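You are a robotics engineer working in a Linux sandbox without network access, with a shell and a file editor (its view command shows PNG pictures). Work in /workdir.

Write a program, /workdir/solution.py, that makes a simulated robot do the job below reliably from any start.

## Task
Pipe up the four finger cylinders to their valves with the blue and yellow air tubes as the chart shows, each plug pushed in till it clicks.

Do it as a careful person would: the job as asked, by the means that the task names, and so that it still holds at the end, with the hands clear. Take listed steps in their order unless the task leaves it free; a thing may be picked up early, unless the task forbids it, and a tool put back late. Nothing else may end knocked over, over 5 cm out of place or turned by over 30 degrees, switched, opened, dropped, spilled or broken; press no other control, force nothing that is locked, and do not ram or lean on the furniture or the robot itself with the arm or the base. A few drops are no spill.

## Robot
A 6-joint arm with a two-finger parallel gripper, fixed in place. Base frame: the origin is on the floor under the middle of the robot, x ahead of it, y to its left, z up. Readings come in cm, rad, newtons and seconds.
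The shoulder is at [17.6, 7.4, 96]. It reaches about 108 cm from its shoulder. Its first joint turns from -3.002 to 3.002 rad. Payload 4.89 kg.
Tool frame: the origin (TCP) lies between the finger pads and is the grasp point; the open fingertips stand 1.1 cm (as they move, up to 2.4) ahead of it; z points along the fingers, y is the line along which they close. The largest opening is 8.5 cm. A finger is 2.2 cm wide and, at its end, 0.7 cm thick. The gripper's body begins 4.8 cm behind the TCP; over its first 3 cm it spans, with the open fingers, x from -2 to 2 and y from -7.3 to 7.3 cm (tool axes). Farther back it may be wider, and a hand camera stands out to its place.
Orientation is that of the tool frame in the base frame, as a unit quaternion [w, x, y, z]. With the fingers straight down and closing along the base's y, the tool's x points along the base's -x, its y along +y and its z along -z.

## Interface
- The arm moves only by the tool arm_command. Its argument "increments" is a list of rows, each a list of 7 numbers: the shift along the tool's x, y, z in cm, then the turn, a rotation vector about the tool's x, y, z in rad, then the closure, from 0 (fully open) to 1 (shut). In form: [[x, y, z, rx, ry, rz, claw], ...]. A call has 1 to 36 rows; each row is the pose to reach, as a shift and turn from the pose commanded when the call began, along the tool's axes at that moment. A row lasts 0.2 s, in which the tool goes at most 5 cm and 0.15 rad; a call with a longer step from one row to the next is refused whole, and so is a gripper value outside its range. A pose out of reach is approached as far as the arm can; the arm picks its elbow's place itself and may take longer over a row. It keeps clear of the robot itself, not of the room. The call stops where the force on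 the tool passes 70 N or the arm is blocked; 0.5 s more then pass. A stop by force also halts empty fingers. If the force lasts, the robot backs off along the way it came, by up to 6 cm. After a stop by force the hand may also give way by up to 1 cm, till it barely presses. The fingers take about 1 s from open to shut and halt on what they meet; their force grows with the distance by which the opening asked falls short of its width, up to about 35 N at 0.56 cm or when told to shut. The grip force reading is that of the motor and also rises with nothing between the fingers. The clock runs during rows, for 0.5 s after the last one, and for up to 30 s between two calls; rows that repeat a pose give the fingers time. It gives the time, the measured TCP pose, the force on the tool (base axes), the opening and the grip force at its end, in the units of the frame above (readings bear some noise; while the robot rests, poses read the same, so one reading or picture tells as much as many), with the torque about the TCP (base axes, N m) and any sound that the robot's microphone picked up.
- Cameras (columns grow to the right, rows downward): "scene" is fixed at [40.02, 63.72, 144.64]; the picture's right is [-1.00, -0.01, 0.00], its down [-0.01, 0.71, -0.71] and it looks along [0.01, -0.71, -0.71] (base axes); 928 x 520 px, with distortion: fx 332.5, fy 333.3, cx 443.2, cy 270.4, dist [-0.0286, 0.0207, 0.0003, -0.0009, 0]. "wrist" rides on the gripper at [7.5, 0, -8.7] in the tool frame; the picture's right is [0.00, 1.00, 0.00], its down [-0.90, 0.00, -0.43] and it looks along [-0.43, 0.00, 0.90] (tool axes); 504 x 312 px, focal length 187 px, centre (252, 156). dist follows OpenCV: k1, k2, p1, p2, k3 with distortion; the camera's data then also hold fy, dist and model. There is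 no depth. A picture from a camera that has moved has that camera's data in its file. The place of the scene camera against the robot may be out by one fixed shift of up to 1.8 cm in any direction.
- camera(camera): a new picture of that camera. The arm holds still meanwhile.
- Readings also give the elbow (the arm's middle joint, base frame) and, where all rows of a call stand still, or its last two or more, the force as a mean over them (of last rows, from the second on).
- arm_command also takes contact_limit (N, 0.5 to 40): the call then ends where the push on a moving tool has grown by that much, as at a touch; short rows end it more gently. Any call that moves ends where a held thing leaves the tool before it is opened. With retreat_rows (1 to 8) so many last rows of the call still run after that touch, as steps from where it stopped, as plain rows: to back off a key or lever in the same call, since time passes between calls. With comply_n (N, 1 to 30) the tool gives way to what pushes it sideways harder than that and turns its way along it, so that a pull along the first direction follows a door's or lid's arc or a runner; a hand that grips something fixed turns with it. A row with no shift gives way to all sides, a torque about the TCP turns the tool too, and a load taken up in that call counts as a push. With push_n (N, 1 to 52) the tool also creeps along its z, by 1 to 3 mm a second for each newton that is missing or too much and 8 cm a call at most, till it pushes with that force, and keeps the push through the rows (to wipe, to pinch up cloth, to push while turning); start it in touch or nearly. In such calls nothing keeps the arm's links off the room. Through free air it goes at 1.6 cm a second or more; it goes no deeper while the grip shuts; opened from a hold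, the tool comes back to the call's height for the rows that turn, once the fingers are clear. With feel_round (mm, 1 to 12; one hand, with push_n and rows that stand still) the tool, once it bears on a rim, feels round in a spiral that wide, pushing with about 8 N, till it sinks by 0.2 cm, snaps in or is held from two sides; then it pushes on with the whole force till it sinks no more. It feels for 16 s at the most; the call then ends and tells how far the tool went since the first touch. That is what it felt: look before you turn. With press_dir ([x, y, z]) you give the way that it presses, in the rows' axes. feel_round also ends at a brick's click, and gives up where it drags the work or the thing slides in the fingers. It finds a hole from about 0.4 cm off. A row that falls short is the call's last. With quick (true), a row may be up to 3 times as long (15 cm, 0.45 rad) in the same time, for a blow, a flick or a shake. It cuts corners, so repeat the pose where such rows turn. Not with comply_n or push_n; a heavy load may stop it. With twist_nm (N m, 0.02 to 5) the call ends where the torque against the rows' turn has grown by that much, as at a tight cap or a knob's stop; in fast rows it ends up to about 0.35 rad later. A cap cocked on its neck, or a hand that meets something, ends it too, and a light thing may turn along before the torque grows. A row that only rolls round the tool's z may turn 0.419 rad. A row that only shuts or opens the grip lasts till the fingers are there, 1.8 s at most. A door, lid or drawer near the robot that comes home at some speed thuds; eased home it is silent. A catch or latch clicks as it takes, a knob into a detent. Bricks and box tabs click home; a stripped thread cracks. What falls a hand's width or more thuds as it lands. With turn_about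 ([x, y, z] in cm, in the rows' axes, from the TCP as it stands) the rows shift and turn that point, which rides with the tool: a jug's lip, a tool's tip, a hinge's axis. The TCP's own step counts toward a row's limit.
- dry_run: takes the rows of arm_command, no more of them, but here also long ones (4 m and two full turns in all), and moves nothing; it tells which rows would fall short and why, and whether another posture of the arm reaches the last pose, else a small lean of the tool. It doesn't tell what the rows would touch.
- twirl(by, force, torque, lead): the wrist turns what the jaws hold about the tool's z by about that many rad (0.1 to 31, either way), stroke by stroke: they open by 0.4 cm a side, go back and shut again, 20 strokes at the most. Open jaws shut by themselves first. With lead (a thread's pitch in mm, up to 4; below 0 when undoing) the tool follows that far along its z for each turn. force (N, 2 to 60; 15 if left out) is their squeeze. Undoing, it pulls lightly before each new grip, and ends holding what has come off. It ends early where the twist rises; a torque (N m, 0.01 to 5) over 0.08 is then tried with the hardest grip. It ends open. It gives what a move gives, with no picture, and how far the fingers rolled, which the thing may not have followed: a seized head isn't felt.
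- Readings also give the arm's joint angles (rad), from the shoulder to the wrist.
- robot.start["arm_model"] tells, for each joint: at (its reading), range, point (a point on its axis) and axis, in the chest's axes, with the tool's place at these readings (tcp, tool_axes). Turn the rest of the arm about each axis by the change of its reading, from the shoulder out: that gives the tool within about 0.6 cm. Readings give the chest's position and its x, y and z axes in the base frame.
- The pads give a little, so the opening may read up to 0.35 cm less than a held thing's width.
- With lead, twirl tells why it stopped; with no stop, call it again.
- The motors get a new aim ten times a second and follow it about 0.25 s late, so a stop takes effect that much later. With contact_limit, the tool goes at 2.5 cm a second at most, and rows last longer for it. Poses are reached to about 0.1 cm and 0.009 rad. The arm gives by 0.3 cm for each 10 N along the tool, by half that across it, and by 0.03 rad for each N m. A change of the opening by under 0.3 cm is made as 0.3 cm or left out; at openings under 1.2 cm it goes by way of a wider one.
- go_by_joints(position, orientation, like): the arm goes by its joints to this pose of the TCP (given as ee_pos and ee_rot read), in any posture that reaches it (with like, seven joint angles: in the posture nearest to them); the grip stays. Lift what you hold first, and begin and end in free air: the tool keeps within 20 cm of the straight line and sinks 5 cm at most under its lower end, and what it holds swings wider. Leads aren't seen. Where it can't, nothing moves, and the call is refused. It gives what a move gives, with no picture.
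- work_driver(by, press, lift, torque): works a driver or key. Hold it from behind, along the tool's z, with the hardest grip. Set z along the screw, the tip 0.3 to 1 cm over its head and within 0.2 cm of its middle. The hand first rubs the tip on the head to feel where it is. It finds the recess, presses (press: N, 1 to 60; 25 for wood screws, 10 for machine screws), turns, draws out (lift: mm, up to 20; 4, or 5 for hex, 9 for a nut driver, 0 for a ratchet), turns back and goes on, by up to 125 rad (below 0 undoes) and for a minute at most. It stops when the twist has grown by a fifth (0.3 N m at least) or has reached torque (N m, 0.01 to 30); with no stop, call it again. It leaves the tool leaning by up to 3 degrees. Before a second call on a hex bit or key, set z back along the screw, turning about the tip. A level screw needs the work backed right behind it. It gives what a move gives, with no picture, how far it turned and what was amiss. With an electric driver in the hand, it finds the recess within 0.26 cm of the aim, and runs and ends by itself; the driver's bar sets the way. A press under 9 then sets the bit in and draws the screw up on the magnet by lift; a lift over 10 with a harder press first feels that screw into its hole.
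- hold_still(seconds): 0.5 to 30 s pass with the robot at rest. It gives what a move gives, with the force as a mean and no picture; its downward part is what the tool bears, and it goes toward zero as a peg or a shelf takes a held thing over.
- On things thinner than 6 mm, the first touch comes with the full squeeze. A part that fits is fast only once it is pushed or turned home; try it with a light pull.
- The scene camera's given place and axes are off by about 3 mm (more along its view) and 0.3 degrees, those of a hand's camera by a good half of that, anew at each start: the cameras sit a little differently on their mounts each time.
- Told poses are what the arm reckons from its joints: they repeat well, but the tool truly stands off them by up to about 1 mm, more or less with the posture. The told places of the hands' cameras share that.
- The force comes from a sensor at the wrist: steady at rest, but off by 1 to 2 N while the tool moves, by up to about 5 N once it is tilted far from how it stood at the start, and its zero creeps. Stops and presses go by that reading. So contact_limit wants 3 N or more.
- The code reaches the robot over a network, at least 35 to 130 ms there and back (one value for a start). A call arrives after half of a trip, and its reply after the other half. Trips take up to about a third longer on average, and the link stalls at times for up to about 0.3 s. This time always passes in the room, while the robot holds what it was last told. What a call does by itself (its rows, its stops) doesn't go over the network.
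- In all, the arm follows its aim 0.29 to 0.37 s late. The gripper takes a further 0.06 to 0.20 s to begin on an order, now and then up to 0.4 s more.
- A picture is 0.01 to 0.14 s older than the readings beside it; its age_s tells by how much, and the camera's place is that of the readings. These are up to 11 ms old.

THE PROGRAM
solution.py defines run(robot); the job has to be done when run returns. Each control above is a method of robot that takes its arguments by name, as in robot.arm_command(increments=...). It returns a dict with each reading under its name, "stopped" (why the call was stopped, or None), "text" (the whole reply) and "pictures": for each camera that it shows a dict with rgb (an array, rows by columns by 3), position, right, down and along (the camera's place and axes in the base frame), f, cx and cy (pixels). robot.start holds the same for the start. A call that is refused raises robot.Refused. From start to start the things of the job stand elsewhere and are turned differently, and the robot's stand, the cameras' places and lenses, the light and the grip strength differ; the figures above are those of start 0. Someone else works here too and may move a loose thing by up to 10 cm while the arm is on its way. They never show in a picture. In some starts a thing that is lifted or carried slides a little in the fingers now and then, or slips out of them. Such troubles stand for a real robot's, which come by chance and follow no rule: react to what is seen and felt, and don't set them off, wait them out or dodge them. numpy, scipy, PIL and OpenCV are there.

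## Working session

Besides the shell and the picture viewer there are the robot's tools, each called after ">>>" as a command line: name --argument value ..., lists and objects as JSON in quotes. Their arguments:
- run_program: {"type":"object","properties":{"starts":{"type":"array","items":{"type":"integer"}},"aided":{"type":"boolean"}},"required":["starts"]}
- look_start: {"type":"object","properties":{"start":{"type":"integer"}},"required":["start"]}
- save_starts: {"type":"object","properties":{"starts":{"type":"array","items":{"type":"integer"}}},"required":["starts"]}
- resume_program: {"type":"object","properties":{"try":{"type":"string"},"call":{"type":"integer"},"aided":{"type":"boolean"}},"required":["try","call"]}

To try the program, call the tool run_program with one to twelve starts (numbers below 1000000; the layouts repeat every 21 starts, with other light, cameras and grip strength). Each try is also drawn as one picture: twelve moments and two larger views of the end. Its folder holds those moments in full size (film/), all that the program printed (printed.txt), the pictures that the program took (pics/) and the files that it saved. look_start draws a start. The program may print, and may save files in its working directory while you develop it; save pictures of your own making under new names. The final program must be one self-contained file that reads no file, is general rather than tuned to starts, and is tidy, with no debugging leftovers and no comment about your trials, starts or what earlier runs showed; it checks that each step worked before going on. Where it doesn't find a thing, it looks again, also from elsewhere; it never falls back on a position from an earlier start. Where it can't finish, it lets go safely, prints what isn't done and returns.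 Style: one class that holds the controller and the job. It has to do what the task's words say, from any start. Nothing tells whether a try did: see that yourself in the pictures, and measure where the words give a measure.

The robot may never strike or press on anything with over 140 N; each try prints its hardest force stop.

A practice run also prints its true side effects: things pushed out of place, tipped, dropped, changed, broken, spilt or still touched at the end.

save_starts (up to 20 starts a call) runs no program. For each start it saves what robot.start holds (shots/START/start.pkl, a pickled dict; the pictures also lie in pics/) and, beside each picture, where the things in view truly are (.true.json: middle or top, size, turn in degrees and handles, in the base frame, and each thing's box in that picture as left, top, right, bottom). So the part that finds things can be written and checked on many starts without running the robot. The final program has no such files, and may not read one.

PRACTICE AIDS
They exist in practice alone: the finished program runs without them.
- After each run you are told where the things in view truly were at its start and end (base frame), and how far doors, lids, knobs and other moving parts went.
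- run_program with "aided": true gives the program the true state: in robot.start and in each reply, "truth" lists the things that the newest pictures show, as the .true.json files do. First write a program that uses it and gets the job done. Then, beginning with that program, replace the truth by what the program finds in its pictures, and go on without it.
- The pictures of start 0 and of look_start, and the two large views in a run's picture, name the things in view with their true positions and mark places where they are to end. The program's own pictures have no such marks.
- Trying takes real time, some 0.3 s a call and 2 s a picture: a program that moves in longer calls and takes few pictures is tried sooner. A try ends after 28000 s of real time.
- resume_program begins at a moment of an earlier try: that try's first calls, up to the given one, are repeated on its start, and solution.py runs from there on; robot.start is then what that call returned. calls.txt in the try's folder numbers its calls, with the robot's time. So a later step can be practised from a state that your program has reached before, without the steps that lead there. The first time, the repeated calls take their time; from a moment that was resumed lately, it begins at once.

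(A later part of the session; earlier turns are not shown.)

```bash
cd /workdir; wc -l src/* dev/*.py; cat src/a_head.py src/b_move.py
```

```text
  227 src/a_head.py
   99 src/b_move.py
  475 src/c_see.py
  204 src/d_plan.py
  446 src/e_job.py
   50 dev/base.py
    7 dev/build.py
   30 dev/evalpairs.py
   35 dev/evalplugs.py
   18 dev/geo.py
   12 dev/mont.py
   46 dev/off.py
  103 dev/wrap.py
 1752 total
"""Pipe four finger cylinders to their valves with blue and yellow air tubes.

The hand camera finds the plate, the chart and the plugs. A plug is taken by its
barrel with the hand leaning along it, stood upright over its port and pushed in
till the microphone hears it snap. Lengths are in cm, angles in rad.
"""
from functools import lru_cache
from itertools import combinations, permutations, product
from types import SimpleNamespace

import cv2
import numpy as np
from scipy import ndimage
from scipy.optimize import least_squares
from scipy.spatial.distance import cdist
from scipy.spatial.transform import Rotation

UP = np.array([0.0, 0.0, 1.0])
TABLE = 74.0

# The plate's frame: origin on the table under its middle, x to the rear, y to the left.
VALVE_Y = (9.6, 3.2, -3.2, -9.6)
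CYLINDER_Y = (12.6, 4.2, -4.2, -12.6)
PORTS = {}
for index in range(4):
    PORTS["1234"[index], "blue"] = np.array([-11.6, VALVE_Y[index], 7.35])
    PORTS["1234"[index], "yellow"] = np.array([-7.6, VALVE_Y[index], 7.35])
    PORTS["ABCD"[index], "blue"] = np.array([0.7, CYLINDER_Y[index], 7.0])
    PORTS["ABCD"[index], "yellow"] = np.array([8.0, CYLINDER_Y[index], 7.0])
# Blocks that stand on the table: x from, x to, y of the middle, half width, top, shade.
BLOCKS = [(-17.0, 17.0, 0.0, 17.5, 0.8, 0.8), (-13.1, -6.1, 0.0, 12.2, 2.6, 0.6),
          (-12.1, -9.0, 13.6, 1.4, 2.4, None), (-12.1, -9.0, -13.9, 1.7, 2.4, None)]
for index in range(4):
    BLOCKS += [(-13.1, -6.1, VALVE_Y[index], 1.3, 5.6, 0.55),
               (-15.8, -13.1, VALVE_Y[index], 1.35, 5.9, 0.1),
               (-15.5, -13.4, VALVE_Y[index], 1.05, 5.92, 0.85),
               (-0.7, 1.8, CYLINDER_Y[index], 2.0, 5.1, 0.2),
               (1.8, 6.8, CYLINDER_Y[index], 1.9, 5.0, 0.7),
               (6.8, 9.3, CYLINDER_Y[index], 2.0, 5.1, 0.2),
               (9.3, 12.6, CYLINDER_Y[index], 0.8, 3.8, None),
               (12.6, 14.2, CYLINDER_Y[index], 1.1, 6.5, 0.1)]
BLOCKS += [(x - 0.8, x + 0.8, y, 0.8, z, None) for x, y, z in PORTS.values()]
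TABLE_FRONT, TABLE_BACK, TABLE_SIDE = -23.0, 48.0, 70.0

# The chart: its size and slope, and its blue dots from its lower left corner.
CHART_SIZE, CHART_DRAWING = (42.4, 30.3), 32.0
CHART_SLOPE = np.radians(60.0)
CHART_VALVES = np.array([[x, 5.9] for x in (6.55, 11.55, 16.6, 21.6)])
CHART_CYLINDERS = np.array([[x, 16.2] for x in (4.15, 10.75, 17.35, 23.95)])

# A plug along its axis, from its middle towards its tip: from, to, radius.
STEM, NUT, BARREL = (0.55, 1.9, 0.29), (0.05, 0.55, 0.74), (-1.95, 0.05, 0.7)
BOOT, TUBE = (-2.45, -1.95, 0.32), (-3.6, -2.45, 0.2)
TIP, SEAT_DEPTH, PLUG_WIDTH = 1.95, 1.15, 1.4
TUBE_LENGTH, TUBE_WIDTH, TUBE_STEP = 35.2, 0.4, 0.8
ARCH_HEIGHT = 21.0

# The arm: first axis, sideways offset of the wrist, links, joint ranges.
ARM_BASE = np.array([6.0, 0.0, 96.0])
WRIST_OFFSET, UPPER_ARM, FOREARM, WRIST_LINK, HAND_LENGTH = 13.4, 42.5, 39.2, 10.0, 24.2
JOINT_LOW = np.array([-2.9, -1.6, 0.2, -1.05, 0.3, -2.97])
JOINT_HIGH = np.array([2.9, 1.9, 2.78, 4.65, 2.84, 2.97])
CAMERA_PLACE = np.array([7.5, 0.0, -8.7])
CAMERA_AXES = np.array([[0.0, 1.0, 0.0], [-0.903, 0.0, -0.43], [-0.43, 0.0, 0.903]])
SIGHT = 52.0  # Farther off, a plug shows too small to be measured.
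FULL_OPENING, PICK_OPENING, RELEASE_OPENING = 8.5, 3.0, 2.5


def unit(vector):
    vector = np.asarray(vector, float)
    return vector / np.maximum(np.linalg.norm(vector, axis=-1, keepdims=True), 1e-9)


def turn(rotation_vector):
    return Rotation.from_rotvec(rotation_vector).as_matrix()


def heading(angle):
    return np.array([np.cos(angle), np.sin(angle), 0.0])


def frame(z, x):
    """The axes (columns) with this z and with x as near as may be to the given one."""
    z = unit(z)
    x = unit(x - z * np.dot(x, z))
    return np.column_stack([x, np.cross(z, x), z])


def angle_between(a, b):
    return np.arccos(np.clip(np.dot(unit(a), unit(b)), -1.0, 1.0))


def ramp(value, low, high):
    return np.clip((value - low) / (high - low), 0.0, 1.0)


def posture(position, axes, slack=0.0):
    """The joint angles (elbow up) for a tool pose and the arm's joint places, or None."""
    wrist = position - HAND_LENGTH * axes[:, 2]
    x, y, _ = wrist - ARM_BASE
    if np.hypot(x, y) < WRIST_OFFSET + 5.0:
        return None
    pan = np.arctan2(y, x) - np.arcsin(WRIST_OFFSET / np.hypot(x, y))
    out, across = heading(pan), heading(pan + np.pi / 2)
    link = unit(np.cross(axes[:, 2], across))
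    knuckle = wrist - WRIST_LINK * link
    far, high = (knuckle - ARM_BASE) @ out, knuckle[2] - ARM_BASE[2]
    cosine = (far ** 2 + high ** 2 - UPPER_ARM ** 2 - FOREARM ** 2) / (2 * UPPER_ARM * FOREARM)
    if abs(cosine) > 1.0:
        return None
    bend = np.arccos(cosine)
    lift = np.arctan2(far, high) - np.arctan2(FOREARM * np.sin(bend), UPPER_ARM + FOREARM * cosine)
    joints = np.array([pan, lift, bend, lift + bend + np.arctan2(link[2], link @ out),
                       np.arccos(axes[:, 2] @ across),
                       np.arctan2(np.cross(axes[:, 0], link) @ axes[:, 2], -link @ axes[:, 0])])
    if np.any(joints < JOINT_LOW - slack) or np.any(joints > JOINT_HIGH + slack):
        return None
    elbow = ARM_BASE + UPPER_ARM * (out * np.sin(lift) + UP * np.cos(lift))
    return SimpleNamespace(joints=joints, wrist=wrist, knuckle=knuckle, elbow=elbow, across=across)


def fingertip(opening):
    """How far the fingertips stand ahead of the TCP."""
    return np.sqrt(5.715 ** 2 - (opening / 2 - 0.49) ** 2) - 3.25


def hand_bars(opening):
    """The jaws' parts as bars in the tool's y-z plane: two ends, half thickness, half width."""
    tip, half = fingertip(opening), opening / 2
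    swing = np.arcsin(3.76 / 5.715) - np.arcsin((half - 0.49) / 5.715)
    joint = (3.06 + 3.17 * np.cos(swing - 0.12), -8.3 + 3.17 * np.sin(swing - 0.12))
    pivot, heel = (half + 0.78, tip - 4.5), (half + 2.57, tip - 5.1)
    bars = [((half + 0.36, tip - 0.36), (half + 0.36, tip - 3.9), 0.36, 1.1),
            ((half + 0.75, tip - 2.2), (half + 0.95, tip - 4.2), 0.4, 0.8),
            (pivot, heel, 0.65, 1.35), ((1.27, -7.66), pivot, 0.62, 1.95),
            (joint, heel, 0.65, 1.35), ((3.06, -8.3), joint, 0.65, 0.8)]
    mirrored = [((-a[0], a[1]), (-b[0], b[1]), thick, wide) for a, b, thick, wide in bars]
    return bars + mirrored + [((-1.2, -5.6), (1.2, -5.6), 0.8, 1.7), ((-2.4, -8.2), (2.4, -8.2), 1.3, 2.0)]


@lru_cache
def hand_balls(opening):
    """Balls (x, y, z, radius) in the tool frame that stand for the hand and its camera."""
    balls = []
    for start, end, thick, wide in hand_bars(opening):
        count = int(np.hypot(*np.subtract(end, start)) / (1.8 * thick)) + 2
        side = max(wide - 0.8 * thick, 0.0)
        balls += [(x, y, z, thick) for y, z in np.linspace(start, end, count) for x in (-side, 0.0, side)]
    balls += [(0.0, 0.0, z, 4.0) for z in (-12.0, -15.0, -18.0, -21.0, -24.0)] + [(0.0, 0.0, -26.5, 4.2)]
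    balls += [(x, y, -10.0, 1.3) for x, y in 2.6 * np.array([heading(a)[:2] for a in np.arange(8) * np.pi / 4])]
    balls += [(-4.6, y, z, 1.3) for y in (-1.2, 1.2) for z in (-9.2, -11.4)]
    balls += [(8.1, y, -9.9, 1.9) for y in (-0.7, 0.7)] + [(4.6, 0.0, -11.8, 0.7), (5.8, 0.0, -11.2, 0.7)]
    return np.array(balls)


def aimed(camera, direction, yaw, above):
    """The tool pose that has the camera here and this direction so far above the middle of its picture."""
    axes = frame(direction, -heading(yaw)) @ frame(CAMERA_AXES[2] - above * CAMERA_AXES[1], np.array([1.0, 0.0, 0.0])).T
    return camera - axes @ CAMERA_PLACE, axes


def between(start, end, step, swing):
    """Poses along the straight way from one pose to another, without the first."""
    rotation = Rotation.from_matrix(start[1].T @ end[1]).as_rotvec()
    count = int(max(np.linalg.norm(end[0] - start[0]) / step, np.linalg.norm(rotation) / swing)) + 1
    shares = np.arange(1, count + 1)[:, None] / count
    return list(zip(start[0] + shares * (end[0] - start[0]), start[1] @ turn(shares * rotation)))


def directions_around(count):
    """Directions spread evenly over the sphere, from the top down."""
    turns = np.arange(count)
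    rise = 1.0 - (2 * turns + 1) / count
    flat = np.sqrt(1.0 - rise ** 2)
    return np.column_stack([flat * np.cos(2.39996 * turns), flat * np.sin(2.39996 * turns), rise])


def project(view, points):
    """Pixel places (column, row) and depths of points."""
    local = (points - view.position) @ view.axes.T
    depth = np.maximum(local[..., 2], 1e-3)
    return view.centre + view.focal * local[..., :2] / depth[..., None], depth


def rays(view, pixels):
    local = (np.asarray(pixels, float) - view.centre) / view.focal
    return unit(np.concatenate([local, np.ones_like(local[..., :1])], -1) @ view.axes)


def on_level(view, pixels, height):
    directions = rays(view, pixels)
    return view.position + directions * ((height - view.position[2]) / np.minimum(directions[..., 2:], -0.05))


def sample(image, pixels):
    """An image's values at pixel places, zero outside it."""
    flat = pixels.reshape(-1, 2)
    values = ndimage.map_coordinates(image, [flat[:, 1], flat[:, 0]], order=1, mode="constant")
    return values.reshape(pixels.shape[:-1])


def plug_cover(patch, shifts, axes, blur):
    """How far each ray of a patch sees a plug's coloured and its brass parts, for several poses of it."""
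    cosine = axes @ patch.directions.T
    sine = np.sqrt(np.maximum(1.0 - cosine ** 2, 1e-4))
    aside = np.abs(axes @ patch.moments.T - np.cross(axes, shifts) @ patch.directions.T) / sine
    station = (axes @ patch.feet.T - (axes * shifts).sum(axis=1, keepdims=True)
               + cosine * (shifts @ patch.directions.T)) / sine ** 2
    covers = []
    for start, end, radius in (BARREL, BOOT, TUBE, STEM, NUT):
        chord = np.sqrt(np.maximum(radius ** 2 - aside ** 2, 0.0))
        inside = np.minimum(station - start, end - station) * sine
        cap = radius - np.sqrt(aside ** 2 + (np.minimum(inside, 0.0) / (np.abs(cosine) + 2e-3)) ** 2)
        margin = np.minimum(radius - aside, np.maximum(inside + chord * np.abs(cosine), cap))
        covers.append(0.5 + 0.5 * np.tanh(margin / blur))
    plastic, brass = np.max(covers[:3], axis=0), np.max(covers[3:], axis=0)
    in_front = 0.5 + 0.5 * np.tanh(((station - NUT[0]) * sine - chord * cosine) / blur)
    share = brass * (1.0 - plastic * (1.0 - in_front))
    return np.minimum(plastic + brass, 1.0) - share, share


class Setback(Exception):
    """A step of the job did not work."""


class Piper:
    """The controller and the job."""

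    def __init__(self, robot):
        self.robot = robot
        self.opening = FULL_OPENING
        self.mount_error = np.zeros(6)
        self.partner = {}
        self.filled = []
        self.plugs = []
        self.held = None
        self.sounds, self.checked = [], 0
        self.random = np.random.default_rng(0)
        self.note(robot.start)
        self.open_view = self.make_view(robot.start["pictures"]["wrist"], FULL_OPENING)

    # ------------------------------------------------------------------ moving

    def note(self, reply):
        w, x, y, z = reply["ee_rot"]
        self.position = np.array(reply["ee_pos"], float)
        self.axes = Rotation.from_quat([x, y, z, w]).as_matrix()
        self.force = np.array(reply["force"], float)
        self.torque = 100.0 * np.array(reply["wrist_torque"], float)
        self.width = reply["grip_width"]
        self.sounds.append(str(reply.get("heard", "")))
        return reply.get("stopped")

    def command(self, rows, **options):
        """Send rows of shifts and turns with the present grip; tell why the call stopped, if it did."""
        claw = 1.0 - self.opening / FULL_OPENING
        options = {name: np.asarray(value).tolist() for name, value in options.items() if value is not None}
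        try:
            return self.note(self.robot.arm_command(increments=[[*map(float, row), claw] for row in rows], **options))
        except self.robot.Refused as refusal:
            raise Setback(f"a move was refused: {refusal}") from refusal

    def follow(self, poses, limit=None):
        """Run the tool through poses that lie a row apart; tell why it stopped, if it did."""
        for first in range(0, len(poses), 22):
            rows = [[*(position - self.position) @ self.axes, *Rotation.from_matrix(self.axes.T @ axes).as_rotvec()]
                    for position, axes in poses[first:first + 22]]
            stopped = self.command(rows, contact_limit=limit)
            if stopped:
                return stopped
        return None

    def glide(self, position, axes=None, step=4.0, limit=None):
        """Go straight to a pose."""
        goal = position, self.axes if axes is None else axes
        return self.follow(between((self.position, self.axes), goal, step, 0.125), limit)

    def settle(self, position, axes):
        """Take out what a move left between the tool and its pose."""
        for _ in range(2):
            if np.linalg.norm(position - self.position) > 0.07 or np.abs(axes - self.axes).max() > 0.012:
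                self.glide(position, axes, 1.0)

        self.opening = opening
        self.command([np.zeros(6)] * 2)

    def travel(self, position, axes, anchor=None):
        """Go to a pose round whatever is in the way, and gently where tubes may catch."""
        way = self.plan_way(position, axes, anchor)
        if way is None:
            raise Setback("there is no free way")
        stopped = self.follow(way.poses, 10.0 if self.opening == 0.0 or way.brush > 0.0 else None)
        if stopped:
            raise Setback(f"the arm stopped on its way: {stopped}")

    def back_off(self, distance):
        """Draw the hand back along its fingers, as far as it is free to go."""
        for way in (-self.axes[:, 2], unit(UP - self.axes[:, 2]), unit(ARM_BASE + 20.0 * UP - self.position)):
            for length in (distance, 0.6 * distance):
                if self.clearance(self.position + length * way, self.axes, self.opening) > 0.3:
                    self.glide(self.position + length * way, step=0.5, limit=8.0)
                    return

    def rise(self):
        """Lift the hand over the height of the tubes' arches."""
        lift = TABLE + ARCH_HEIGHT + 1.0 - self.position[2]
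        for inward in (0.0, 6.0, 12.0, 18.0):
            position = self.position + lift * UP - inward * unit((self.position - ARM_BASE) * (1, 1, 0))
            if lift > 1.0 and self.clearance(position, self.axes, self.opening) > 2.0:
                self.travel(position, self.axes)
                return

    def look_at(self, target, offset, yaw=0.0):
        """A picture of a place from about this offset, or None where the hand can't get there."""
        for position, axes in self.view_poses(target, np.asarray(offset, float), yaw):
            try:
                self.travel(position, axes)
            except Setback:
                continue
            return self.picture()
        return None

    def picture(self):
        return self.make_view(self.robot.camera(camera="wrist")["pictures"]["wrist"], self.width)
```

```bash
cd /workdir; cat src/c_see.py
```

```text
    # ------------------------------------------------------------------ pictures

    def make_view(self, picture, opening):
        """A hand picture with its colour maps and the part that the hand leaves free."""
        rgb = picture["rgb"].astype(np.float32)
        view = SimpleNamespace(rgb=rgb, focal=picture["f"], told_position=np.array(picture["position"], float),
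                               told_axes=np.array([picture[k] for k in ("right", "down", "along")], float),
                               centre=np.array([picture["cx"], picture["cy"]]) - 0.5)
        self.mount(view)
        hidden = np.zeros(rgb.shape[:2], np.uint8)
        for start, end, thick, wide in hand_bars(opening):
            corners = np.array([(x, y + thick * np.cos(a), z + thick * np.sin(a)) for x in (-wide, wide)
                                for y, z in (start, end) for a in np.arange(8) * np.pi / 4])
            local = (corners - CAMERA_PLACE) @ CAMERA_AXES.T
            pixels = view.centre + view.focal * local[:, :2] / np.maximum(local[:, 2:], 0.5)
            cv2.fillConvexPoly(hidden, cv2.convexHull(np.round(pixels).astype(np.int32)), 1)
        view.free = (1 - cv2.dilate(hidden, np.ones((5, 5), np.uint8))).astype(np.float32)
        red, green, blue = rgb.transpose(2, 0, 1)
        view.grey = rgb.mean(axis=2)
        level = rgb.max(axis=2) + 0.1 * np.median(view.grey[view.free > 0]) + 3.0
        view.green = (green - red) / level
        coolness, warmth = (blue - 0.5 * (red + green)) / level, (red - blue) / level
        usual = np.median(warmth[view.free > 0])
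        ground = cv2.medianBlur((255 * ramp(warmth, -0.5, 1.0)).astype(np.uint8), 51) / 170.0 - 0.5
        view.colour = {"blue": ramp(coolness + 0.4 * usual, 0.05, 0.3).astype(np.float32),
                       "yellow": ramp(warmth - np.maximum(ground, usual), 0.12, 0.42).astype(np.float32)}
        view.warm = ramp(warmth - usual, 0.12, 0.42).astype(np.float32)
        return view

    def mount(self, view, error=None):
        """Place a view's camera, allowing for how it sits on its mount."""
        error = self.mount_error if error is None else error
        view.position = view.told_position + error[:3] @ view.told_axes
        view.axes = turn(error[3:]) @ view.told_axes

    def from_plate(self, points):
        return self.plate_origin + np.asarray(points, float) @ self.plate_axes.T

    def to_plate(self, points):
        return (np.asarray(points, float) - self.plate_origin) @ self.plate_axes

    def set_plate(self, x, y, z, yaw):
        self.plate_origin, self.plate_axes = np.array([x, y, z]), turn(UP * yaw)

    # ------------------------------------------------------------------ the plate and the chart

    def find_plate(self, view):
        """Match the plate's pattern of light, dark and table green; tell how well it fits."""
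        spots, shades = [], []
        for x, y in product(np.arange(-16.25, 16.5, 0.65), np.arange(-16.9, 17.0, 0.65)):
            over = [b for b in BLOCKS if b[0] <= x <= b[1] and abs(y - b[2]) <= b[3]]
            top = max(over, key=lambda block: block[4])
            if top[5] is not None:
                spots.append((x, y, top[4]))
                shades.append(top[5])
        spots, shades = np.array(spots), np.array(shades) - np.mean(shades)
        along = np.linspace(-16.0, 16.0, 17)
        rim = np.array([p for t in along for p in ((-17.0, t, 0.4), (t, 17.5, 0.4), (t, -17.5, 0.4))])
        outward = np.tile([(-1.5, 0.0, 0.0), (0.0, 1.5, 0.0), (0.0, -1.5, 0.0)], (len(along), 1))

        def scores(places, yaw, blur, stride):
            def read(image, points):
                pixels = project(view, places[:, None] + points @ turn(UP * yaw).T)[0]
                return sample(image, pixels), sample(view.free, pixels)
            grey, free = read(cv2.GaussianBlur(np.log(view.grey + 8.0), (0, 0), blur), spots[::stride])
            grey = (grey - (grey * free).sum(1, keepdims=True) / (free.sum(1, keepdims=True) + 1e-6)) * free
            match = grey @ shades[::stride] / (np.linalg.norm(grey, axis=1) * np.linalg.norm(shades[::stride]) + 1e-6)
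            outer, outer_free = read(view.green, rim + outward)
            inner, inner_free = read(view.green, rim - outward)
            return match + 0.5 * (np.clip((outer - inner) / 0.1, -1.0, 1.0) * outer_free * inner_free).mean(1)

        middle = on_level(view, view.centre - (0.0, 30.0), TABLE)
        best, yaws = np.array([middle[0], middle[1], TABLE]), (-0.2, -0.1, 0.0, 0.1, 0.2)
        for span, step, blur, stride in ((30.0, 1.2, 2.0, 7), (1.5, 0.3, 0.7, 1), (0.4, 0.1, 0.5, 1)):
            shifts = np.arange(-span, span + 1e-6, step)
            places = best + np.array([(x, y, 0.0) for x in shifts for y in shifts])
            table = np.array([scores(places, yaw, blur, stride) for yaw in yaws])
            row, column = np.unravel_index(table.argmax(), table.shape)
            best, yaw = places[column], yaws[row]
            yaws = yaw + (yaws[1] - yaws[0]) * np.linspace(-0.6, 0.6, 7)
        self.set_plate(*best, yaw)
        return table.max()

    def find_mouth(self, view, port, span):
        """The pixel place of a port's dark mouth near where it is expected, or None."""
        circle = np.array([heading(a) for a in np.arange(16) * np.pi / 8])
        if sample(view.free, project(view, port + 1.2 * circle)[0]).min() < 0.99:
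            return None
        middle = port
        for reach in (span, span / 6):
            shifts = np.linspace(-reach, reach, 13)
            places = middle + np.array([(x, y, 0.0) for x in shifts for y in shifts])
            hole, ring = (np.log(sample(view.grey, project(view, places[:, None] + radius * circle)[0]) + 10.0)
                          for radius in (0.2, 0.52))
            step = ring - hole
            score = step.mean(1) - 0.7 * step.std(1) - 0.7 * hole.std(1)
            middle = places[score.argmax()]
        return project(view, middle)[0] if score.max() > 0.15 else None

    def calibrate(self, views):
        """Fit the plate's place and the camera's seat to the ports seen; tell their count and misfit."""
        spread = np.array([0.25, 0.25, 0.25, 0.005, 0.005, 0.005])
        yaw = np.arctan2(self.plate_axes[1, 0], self.plate_axes[0, 0])
        state = np.concatenate([self.plate_origin, [yaw], self.mount_error])

        def misfit(values):
            self.set_plate(*values[:4])
            for view in views:
                self.mount(view, values[4:])
            errors = [project(view, self.from_plate(ports))[0] - pixels for view, ports, pixels in sights]
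            return np.concatenate([np.concatenate(errors).ravel() / 0.5, values[4:] / spread,
                                   [(values[2] - TABLE) / 0.1]])

        for span in (0.6, 0.3):
            sights = []
            for view in views:
                found = [(port, self.find_mouth(view, self.from_plate(port), span)) for port in PORTS.values()]
                found = [pair for pair in found if pair[1] is not None]
                if found:
                    sights.append((view, *map(np.array, zip(*found))))
            if not sights:
                return 0, np.inf
            state = least_squares(misfit, state, loss="soft_l1", x_scale="jac").x
            errors = misfit(state)[:-7] * 0.5
        self.mount_error = state[4:]
        return len(errors) // 2, np.median(np.abs(errors))

    @staticmethod
    def chart_frame(x, y, yaw):
        """The chart's lower left corner and its axes: to the right, up its face, and out of its back."""
        right = heading(yaw - np.pi / 2)
        rising = heading(yaw) * np.cos(CHART_SLOPE) + UP * np.sin(CHART_SLOPE)
        corner = np.array([x, y, TABLE + 0.1]) - right * CHART_SIZE[0] / 2
        return corner, np.array([right, rising, np.cross(rising, right)])

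    def find_chart(self, view):
        """Find the chart by its blue dots and its lower edge; tell how well it fits."""
        marks = np.vstack([CHART_VALVES, CHART_CYLINDERS, [(29.5, 10.4)]])
        edge = np.column_stack([np.linspace(1.5, CHART_SIZE[0] - 1.5, 14), np.zeros(14)])
        beside = np.vstack([marks + (1.6, 0.0), marks - (1.6, 0.0)])
        best, yaws = self.from_plate([27.0, 0.0, 0.0])[:2], np.arange(-0.36, 0.37, 0.04)
        for span, step, blur in (((11.0, 24.0), 0.7, 1.2), ((0.9, 0.9), 0.15, 0.6)):
            blue = cv2.GaussianBlur(view.colour["blue"] * view.free, (0, 0), blur)
            shifts = np.array(list(product(*(np.arange(-s, s + 1e-6, step) for s in span))))
            table = []
            for yaw in yaws:
                corner, axes = self.chart_frame(*best, yaw)
                corners = corner + np.column_stack([shifts, np.zeros(len(shifts))])

                def read(image, spots):
                    return sample(image, project(view, corners[:, None] + spots @ axes[:2])[0])
                border = np.clip((read(view.green, edge - (0.0, 1.0)) - read(view.green, edge + (0.0, 1.0))) / 0.1, -1, 1)
                table.append(read(blue, marks).mean(1) - read(blue, beside).mean(1) + 0.3 * border.mean(1))
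            row, column = np.unravel_index(np.argmax(table), np.shape(table))
            best, yaw = best + shifts[column], yaws[row]
            yaws = yaw + np.linspace(-0.04, 0.04, 9)
        self.chart_corner, self.chart_axes = self.chart_frame(*best, yaw)
        return np.max(table)

    def read_chart(self, view):
        """Which cylinder each valve's line leads to, and by how much that reading beats the next."""
        steps = np.linspace(0.12, 0.88, 30)[:, None]
        blue = cv2.dilate(view.colour["blue"], np.ones((1, 2), np.uint8))
        ink = np.zeros((4, 4))
        for i, j in product(range(4), range(4)):
            line = CHART_VALVES[i] + steps * (CHART_CYLINDERS[j] - CHART_VALVES[i])
            ink[i, j] = sample(blue, project(view, self.chart_corner + line @ self.chart_axes[:2])[0]).mean()
        ranked = sorted(permutations(range(4)), key=lambda order: -ink[range(4), order].sum())
        totals = [ink[range(4), order].sum() for order in ranked[:2]]
        return {"1234"[i]: "ABCD"[j] for i, j in enumerate(ranked[0])}, (totals[0] - totals[1]) / (totals[0] + 1e-6)

    # ------------------------------------------------------------------ plugs and tubes

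    def situate(self, view):
        """Add how far each pixel's ray runs free, and how each pixel votes for a tube or a barrel."""
        pixels = np.stack(np.indices(view.free.shape)[::-1], -1)
        directions = rays(view, pixels)
        start, local = self.to_plate(view.position), directions @ self.plate_axes + 1e-9
        normal = self.chart_axes[2]
        run = (self.chart_corner - view.position) @ normal / (directions @ normal + 1e-9)
        spots = (view.position + run[..., None] * directions - self.chart_corner) @ self.chart_axes[:2].T
        on_chart = (run > 0.0) & (spots > 0.0).all(axis=-1) & (spots < CHART_SIZE).all(axis=-1)
        view.range = np.where(on_chart, run, 500.0).astype(np.float32)
        lookalike = on_chart & (spots[..., 0] < CHART_DRAWING)
        for low, high, middle, half, top, shade in self.blocks():
            bounds = np.array([(low, middle - half, 0.0), (high, middle + half, top)])
            corners = np.clip(project(view, self.from_plate(list(product(*bounds.T))))[0], 0, 2000).astype(int)
            box = slice(corners[:, 1].min(), corners[:, 1].max() + 2), slice(corners[:, 0].min(), corners[:, 0].max() + 2)
            runs = (bounds - start)[:, None, None] / local[box]
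            enters, leaves = runs.min(axis=0).max(axis=-1), runs.max(axis=0).min(axis=-1)
            hit = (0.0 < enters) & (enters < np.minimum(leaves, view.range[box]))
            view.range[box][hit], lookalike[box][hit] = enters[hit], shade is None
        view.range = cv2.erode(view.range * view.free, np.ones((2, 2), np.uint8))
        broad = cv2.morphologyEx(view.warm, cv2.MORPH_OPEN, cv2.getStructuringElement(cv2.MORPH_ELLIPSE, (21, 21)))
        doubtful = {"blue": lookalike, "yellow": lookalike | (cv2.dilate(broad, np.ones((9, 9), np.uint8)) > 0.3)}
        red, green, blue = cv2.GaussianBlur(view.rgb, (0, 0), 0.7).transpose(2, 0, 1) + 0.25 * np.median(view.grey) + 5.0
        tint = np.log((0.7 * red + 0.3 * green) / blue).astype(np.float32)
        thin = {"blue": self.thin_lines(-tint), "yellow": self.thin_lines(tint)}
        view.votes, view.sure = {}, {}
        for name, other in permutations(thin):
            view.sure[name] = np.where(doubtful[name], 0.0, view.colour[name]).astype(np.float32) * view.free
            view.votes[name] = thin[name] * ~doubtful[name] - 1.5 * (1.0 - thin[name]) * (1.0 - thin[other])
        view.votes["yellow"] *= 1.0 - broad
        return view

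    @staticmethod
    def thin_lines(image):
        """The crests of the thin lines that stand out from what is round them, from 0 to 1."""
        ground = cv2.medianBlur((255 * ramp(image, -1.25, 1.25)).astype(np.uint8), 25) / 102.0 - 1.25
        opened = cv2.morphologyEx(image, cv2.MORPH_OPEN, cv2.getStructuringElement(cv2.MORPH_ELLIPSE, (13, 13)))
        height = np.maximum(image - np.maximum(opened, ground - 0.05), 0.0).astype(np.float32)
        return ramp(height, 0.06, 0.2) * ramp(height / (cv2.dilate(height, np.ones((5, 5))) + 1e-3), 0.3, 0.85)

    @staticmethod
    def sees(view, points):
        """The pixel places of points, and whether nothing fixed hides them."""
        pixels = project(view, points)[0]
        return pixels, sample(view.range, pixels) > np.linalg.norm(points - view.position, axis=-1) - 0.4

    @staticmethod
    def barrel_spots(view, colour):
        """Pixel places where a colour is as broad as a plug's barrel."""
        pixels = np.stack(np.indices(view.free.shape)[::-1], -1)[::4, ::4]
        depth = project(view, on_level(view, pixels, TABLE + 2.0))[1]
        radius = cv2.resize(np.clip(0.62 * view.focal / depth, 1.5, 9.0), view.free.shape[::-1])
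        sizes = np.array([1.5, 2.2, 3.2, 4.5, 6.3, 9.0])
        response = np.zeros(view.free.shape)
        for k, size in enumerate(sizes):
            grid = np.arange(-10, 11)
            disc = ramp(size - np.hypot(*np.meshgrid(grid, grid)), -0.5, 0.5)
            weight = np.interp(radius, sizes, np.arange(len(sizes)) == k)
            response += weight * cv2.filter2D(view.sure[colour], -1, disc / disc.sum())
        response = cv2.GaussianBlur(response, (0, 0), 1.2)
        peaks = (response == ndimage.maximum_filter(response, 5)) & (response > 0.5)
        return np.argwhere(peaks)[:, ::-1]

    def barrel_support(self, views, colour, points):
        """How well barrel-sized discs round these points are filled with a colour in the views that see them."""
        ring = np.array([radius * heading(a) for radius in (0.2, 0.5) for a in np.arange(8) * np.pi / 4])
        filled, counted = [], []
        for view in views:
            pixels, visible = self.sees(view, points[:, None] + ring @ view.axes)
< truncated lines 243-244 >
...s - view.position, axis=1) < SIGHT))
        filled, counted = np.array(filled), np.array(counted)
        return (filled * counted).sum(axis=0) / (counted.sum(axis=0) + 0.4)

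    def plug_patch(self, views, middle, axis, others):
        """The rays that pass close by a plug but miss the others, from its middle, with the colours that they show."""
        parts = []
        for index, view in enumerate(views):
            visible = self.sees(view, middle[None] - 0.7 * axis)[1]
            distance = np.linalg.norm(middle - view.position)
            if visible[0] and distance < SIGHT:
                spine = project(view, middle + np.outer((-3.6, 2.0), axis))[0]
                near = cv2.line(np.zeros(view.free.shape, np.uint8), *np.clip(spine, -999, 999).astype(int), 1,
                                int(3.0 * view.focal / project(view, middle)[1].clip(6.0)))
                rows, columns = np.nonzero(near & (view.range > distance - 1.5))
                if len(rows) > 2500:
                    rows, columns = (values[(rows + columns) % 2 == 0] for values in (rows, columns))
                directions = rays(view, np.column_stack([columns, rows]))
                feet = view.position - middle - (directions @ (view.position - middle))[:, None] * directions
                parts.append(dict(directions=directions, feet=feet, moments=np.cross(feet, directions),
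                                  blur=np.full(len(rows), 1.1 * project(view, middle)[1] / view.focal),
                                  blue=view.colour["blue"][rows, columns], warm=view.colour["yellow"][rows, columns],
                                  view=np.full(len(rows), index)))
        if not parts:
            return None
        patch = SimpleNamespace(**{key: np.concatenate([part[key] for part in parts]) for key in parts[0]})
        near = sum(plug_cover(patch, np.zeros((1, 3)), axis[None], 0.45))[0] > 0.08
        for other in others:
            if np.linalg.norm(other.middle - middle) < 7.0:
                near &= sum(plug_cover(patch, other.middle[None] - middle, other.axis[None], patch.blur))[0] < 0.15
        return SimpleNamespace(**{key: values[near].astype(np.float32) for key, values in vars(patch).items()})

    @staticmethod
    def plug_misfit(patch, colour, shifts, axes):
        """What a plug at each of these poses leaves unexplained in a patch, and how much of it it covers."""
        plastic, brass = plug_cover(patch, shifts.astype(np.float32), axes.astype(np.float32), patch.blur)
        if colour == "blue":
            warmth = patch.warm - 0.8 * brass
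            errors = (patch.blue - plastic) * (1.0 - 0.5 * patch.warm), 0.7 * warmth - 0.35 * np.maximum(warmth, 0.0)
            return np.stack(errors, 1), plastic + brass
        return ((patch.warm - plastic - 0.8 * brass) * (1.0 - 0.5 * patch.blue))[:, None], plastic + brass

    def fit_plug(self, views, colour, middle, axis, others=(), steadiness=(0.1, 0.1)):
        """Refine a plug's pose against the views; steadiness holds its place and its direction."""
        steps = np.vstack([np.zeros(5), 0.01 * np.eye(5)])
        for _ in range(2):
            patch = self.plug_patch(views, middle, axis, others)
            if patch is None or len(patch.view) < 20:
                return None
            sideways = frame(axis, np.roll(axis, 1) + (0.3, -0.5, 0.1))[:, :2].T

            def misfit(values):
                errors = self.plug_misfit(patch, colour, values[:, :3], unit(axis + values[:, 3:] @ sideways))[0]
                return np.hstack([errors.reshape(len(values), -1), values * np.repeat(steadiness, (3, 2))])

            def slopes(values):
                errors = misfit(values + steps)
                return (errors[1:] - errors[0]).T / 0.01

            values = least_squares(lambda values: misfit(values[None])[0], np.zeros(5), slopes,
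                                   x_scale=(1, 1, 1, 0.5, 0.5), max_nfev=12, ftol=1e-3, xtol=1e-3).x
            middle, axis = middle + values[:3], unit(axis + values[3:] @ sideways)
        errors, cover = self.plug_misfit(patch, colour, values[None, :3], axis[None])
        left, whole = (np.bincount(patch.view.astype(int), squares, len(views))
                       for squares in ((errors[0] ** 2).sum(axis=0), cover[0] ** 2))
        fits = 1.0 - (left + 1.0) / (whole + 1.0)
        return SimpleNamespace(colour=colour, port=None, middle=middle, axis=axis, seen=np.count_nonzero(whole > 8.0),
                               fit=fits @ (whole > 8.0) / max(np.count_nonzero(whole > 8.0), 1), last_fit=fits[-1])

    def guess_axes(self, views, colour, barrel):
        """Likely directions of a plug with its barrel here: colour on the parts, none beside them."""
        axes = directions_around(300)
        score = np.zeros(len(axes))
        for view in views:
            aside = unit(np.cross(axes, barrel - view.position))

            def read(name, along, across):
                return sample(view.sure[name], project(view, barrel + along * axes + across * aside)[0])
            if self.sees(view, barrel[None])[1][0]:
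                for along in (-0.6, 0.0, 0.6):
                    score += sum(read(colour, along, s * 0.45) - read(colour, along, s * 1.0) for s in (-1, 1)) / 3
                for along in (-1.6, -2.3, -3.0):
                    score += read(colour, along, 0.0) - sum(read(colour, along, s) for s in (-0.6, 0.6)) / 2
                score += read("yellow", 1.3, 0.0) + read("yellow", 2.1, 0.0) - read(colour, 3.6, 0.0) - read(colour, 4.2, 0.0)
        first = axes[score.argmax()]
        return [first, axes[np.where(axes @ first < 0.5, score, -np.inf).argmax()]]

    def plug_at(self, views, colour, barrel, axes, others):
        """The best plug that the views show with its barrel near here, starting from these directions, or None."""
        plugs = [self.fit_plug(views, colour, barrel + 0.85 * axis, axis, others) for axis in axes]
        plugs = [plug for plug in plugs if plug and plug.seen > 1 and plug.fit > 0.5]
        for plug in plugs:
            barrel = plug.middle - 0.85 * plug.axis
            behind = plug.middle - np.outer((2.3, 2.9, 3.5), plug.axis)
            plug.support = self.barrel_support(views, colour, barrel[None])[0]
            plug.score = plug.fit + 0.5 * plug.support + 0.15 * self.tube_evidence(views, colour, behind).mean()
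            if not self.may_hold_plug(plug.middle[None])[0] or any(self.overlap(other, barrel) for other in others):
                plug.support = 0.0
        return max((plug for plug in plugs if plug.support > 0.5), key=lambda plug: plug.score, default=None)

    def barrel_places(self, views, colour):
        """Points where two views agree on a barrel and the others don't object, with how well they all agree."""
        sights = [(view.position, rays(view, self.barrel_spots(view, colour))) for view in views]
        places = [np.zeros((0, 3))]
        for (one, first), (two, second) in combinations(sights, 2):
            normals = np.cross(first[:, None], second)
            sines = np.linalg.norm(normals, axis=-1)
            i, j = np.nonzero((sines > 0.1) & (np.abs(normals @ (two - one)) < 0.7 * sines))
            runs = (np.cross(two - one, second[j]) * normals[i, j]).sum(axis=1) / sines[i, j] ** 2
            places.append(one + runs[:, None] * first[i])
        places = np.vstack(places)
        places = places[self.may_hold_plug(places)]
        return [(support, colour, place) for support, place in zip(self.barrel_support(views, colour, places), places)
                if support > 0.55]

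    def find_plugs(self, views):
        """The loose plugs that two views or more show."""
        plugs, tried = [], []
        places = self.barrel_places(views, "blue") + self.barrel_places(views, "yellow")
        for _, colour, barrel in sorted(places, key=lambda place: -place[0]):
            if all(np.linalg.norm(barrel - place) > 0.7 for place in tried) and not any(self.overlap(p, barrel) for p in plugs):
                tried.append(barrel)
                plugs += filter(None, [self.plug_at(views, colour, barrel, self.guess_axes(views, colour, barrel), plugs)])
        for k, plug in enumerate(plugs):
            others = plugs[:k] + plugs[k + 1:]
            if any(np.linalg.norm(other.middle - plug.middle) < 4.0 for other in others):
                barrel = plug.middle - 0.85 * plug.axis
                plugs[k] = self.plug_at(views, plug.colour, barrel, (plug.axis, -plug.axis), others) or plug
        return plugs

    def rest_on_table(self, plug, tolerance):
        """Set a plug that is about on the table exactly on it, and level where it is about level."""
        level = np.hypot(*plug.axis[:2])
        lowest = min(plug.middle[2] + along * plug.axis[2] - radius * level for along, radius in (STEM[1:], (0.55, 0.7), BARREL[::2]))
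        if abs(lowest - TABLE + 0.1) < 0.35 and self.table_distance(plug.middle[None] - UP * 3.0)[0] < 0.0:
            if abs(plug.axis[2]) < tolerance:
                plug.middle[2], plug.axis = TABLE + PLUG_WIDTH / 2, unit(plug.axis * (1.0, 1.0, 0.0))
            else:
                plug.middle[2] += max(TABLE - lowest, 0.0)

    @staticmethod
    def overlap(plug, point):
        along = np.clip((point - plug.middle) @ plug.axis, -1.7, 1.5)
        return np.linalg.norm(point - plug.middle - along * plug.axis) < 1.0

    def may_hold_plug(self, points):
        """Whether a loose plug's middle can be at these points: in free air, off the chart and the filled ports."""
        over_ports = self.from_plate([PORTS[port] + up * UP for port in self.filled for up in (2.0, 3.2, 4.4)] + [-9.0 * UP])
        return ((self.block_distance(points) > 0.25) & (self.chart_distance(points) > 0.5)
                & (self.table_distance(points) > 0.2) & (np.abs(points[:, 2] - TABLE - 7.0) < 14.0)
                & (cdist(points, over_ports).min(axis=1) > 1.3))

    def tube_evidence(self, views, colour, points):
        """How well the views agree that a tube passes these points, from -1 through 0 for unseen to 1."""
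        votes = np.zeros(len(points))
        for view in views:
            pixels, visible = self.sees(view, points)
            votes += visible * sample(view.votes[colour], pixels)
        return np.tanh(votes / 2.5)

    def trace(self, views, plug):
        """Follow the tube from a plug's back for its length; give the likeliest ways there are at each step."""
        fan = np.array([(0.0, 0.0)] + [bend * heading(2 * np.pi * (k + bend) / count)[:2]
                                       for bend, count in ((0.13, 6), (0.3, 8), (0.55, 10), (0.85, 10)) for k in range(count)])
        steps = [SimpleNamespace(points=(plug.middle - TIP * plug.axis)[None], directions=-plug.axis[None],
                                 costs=np.zeros(1), parents=[0], evidence=np.ones(1))]
        for _ in range(round(TUBE_LENGTH / TUBE_STEP)):
            last = steps[-1]
            one = unit(np.cross(last.directions, self.random.normal(size=3)))
            turned = unit(last.directions[:, None] + fan @ np.stack([one, np.cross(last.directions, one)], 1)).reshape(-1, 3)
            parents = np.repeat(np.arange(len(one)), len(fan))
            ahead = last.points[parents] + TUBE_STEP * turned
            evidence = self.tube_evidence(views, plug.colour, ahead) if len(steps) > 1 else (turned @ -plug.axis) ** 9
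            costs = last.costs[parents] + 1.0 - evidence + np.tile(0.9 * (fan ** 2).sum(axis=1), len(one))
            costs += 3.0 * np.maximum(0.05 - self.table_distance(ahead), 0.0)
            order, kept = np.argsort(costs), []
            for size, spread in ((0.3, 0.5), (0.9, 1.2)):
                cells = np.round(np.column_stack([ahead[order] / size, turned[order] / spread])).astype(int)
                kept = np.union1d(kept, order[np.sort(np.unique(cells @ 37 ** np.arange(6), return_index=True)[1])][:50])
            kept = kept.astype(int)
            inside = -np.minimum(self.block_distance(ahead[kept]), self.chart_distance(ahead[kept]))
            steps.append(SimpleNamespace(points=ahead[kept], directions=turned[kept], parents=parents[kept],
                                         costs=costs[kept] + 3.0 * np.maximum(inside, 0.0), evidence=evidence[kept]))
        return steps

    @staticmethod
    def retrace(steps, index):
        """The points of the way that ends at this one of the last step, each with its evidence."""
        path = []
        for step in reversed(steps):
            path.append((*step.points[index], step.evidence[index]))
            index = step.parents[index]
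        return np.array(path[::-1])

    def join(self, one, two):
        """The best tube of full length that two traces make where they meet: its cost and its points."""
        best = (np.inf,)
        for short in (0, 2, 4, 6, 8, 10, 12, 14):
            for k in range(1, len(one) - short - 1, 2):
                first, second = one[k], two[-1 - k - short]
                costs = (first.costs[:, None] + second.costs + 2.5 * cdist(first.points, second.points)
                         + 5.0 * (1.0 + first.directions @ second.directions.T) + 1.5 * short)
                best = min(best, (costs.min(), k, len(two) - k - short, *np.unravel_index(costs.argmin(), costs.shape)))
        cost, k, rest, i, j = best
        path = np.vstack([self.retrace(one[:k + 1], i), self.retrace(two[:rest], j)[-2::-1]])[:, :3]
        doubled = np.triu(cdist(path, path) < 0.55, 3).any(axis=1).sum()
        return cost + 2.0 * max(doubled - 2, 0), path

    # ------------------------------------------------------------------ distances

    def blocks(self):
        """The plate's parts and the plugs that are in."""
        return BLOCKS + [(x - 0.7, x + 0.7, y, 0.7, z + 2.75, None) for x, y, z in map(PORTS.get, self.filled)]

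    def block_distance(self, points):
        """Distance to the plate's parts and the plugs that are in; below zero inside them."""
        low, high, middle, half, top = np.array([block[:5] for block in self.blocks()]).T
        x, y, z = (c[:, None] for c in self.to_plate(points).T)
        gaps = np.maximum(low - x, x - high), np.abs(y - middle) - half, z - top
        outside = np.sqrt(sum(np.maximum(gap, 0.0) ** 2 for gap in gaps))
        return (outside + np.minimum(np.maximum(np.maximum(gaps[0], gaps[1]), gaps[2]), 0.0)).min(axis=1)

    def hidden_by_plate(self, camera, point):
        line = point + np.arange(1.0, 14.0, 0.4)[:, None] * unit(camera - point)
        return self.block_distance(line).min() < 0.0

    def chart_distance(self, points):
        """Distance to the chart and the stand behind it."""
        across, rising, behind = ((points - self.chart_corner) @ self.chart_axes.T).T
        gaps = np.stack([np.abs(across - CHART_SIZE[0] / 2) - CHART_SIZE[0] / 2, rising - CHART_SIZE[1], -behind])
        return np.linalg.norm(np.maximum(gaps, 0.0), axis=0) + np.minimum(gaps.max(axis=0), 0.0)
```

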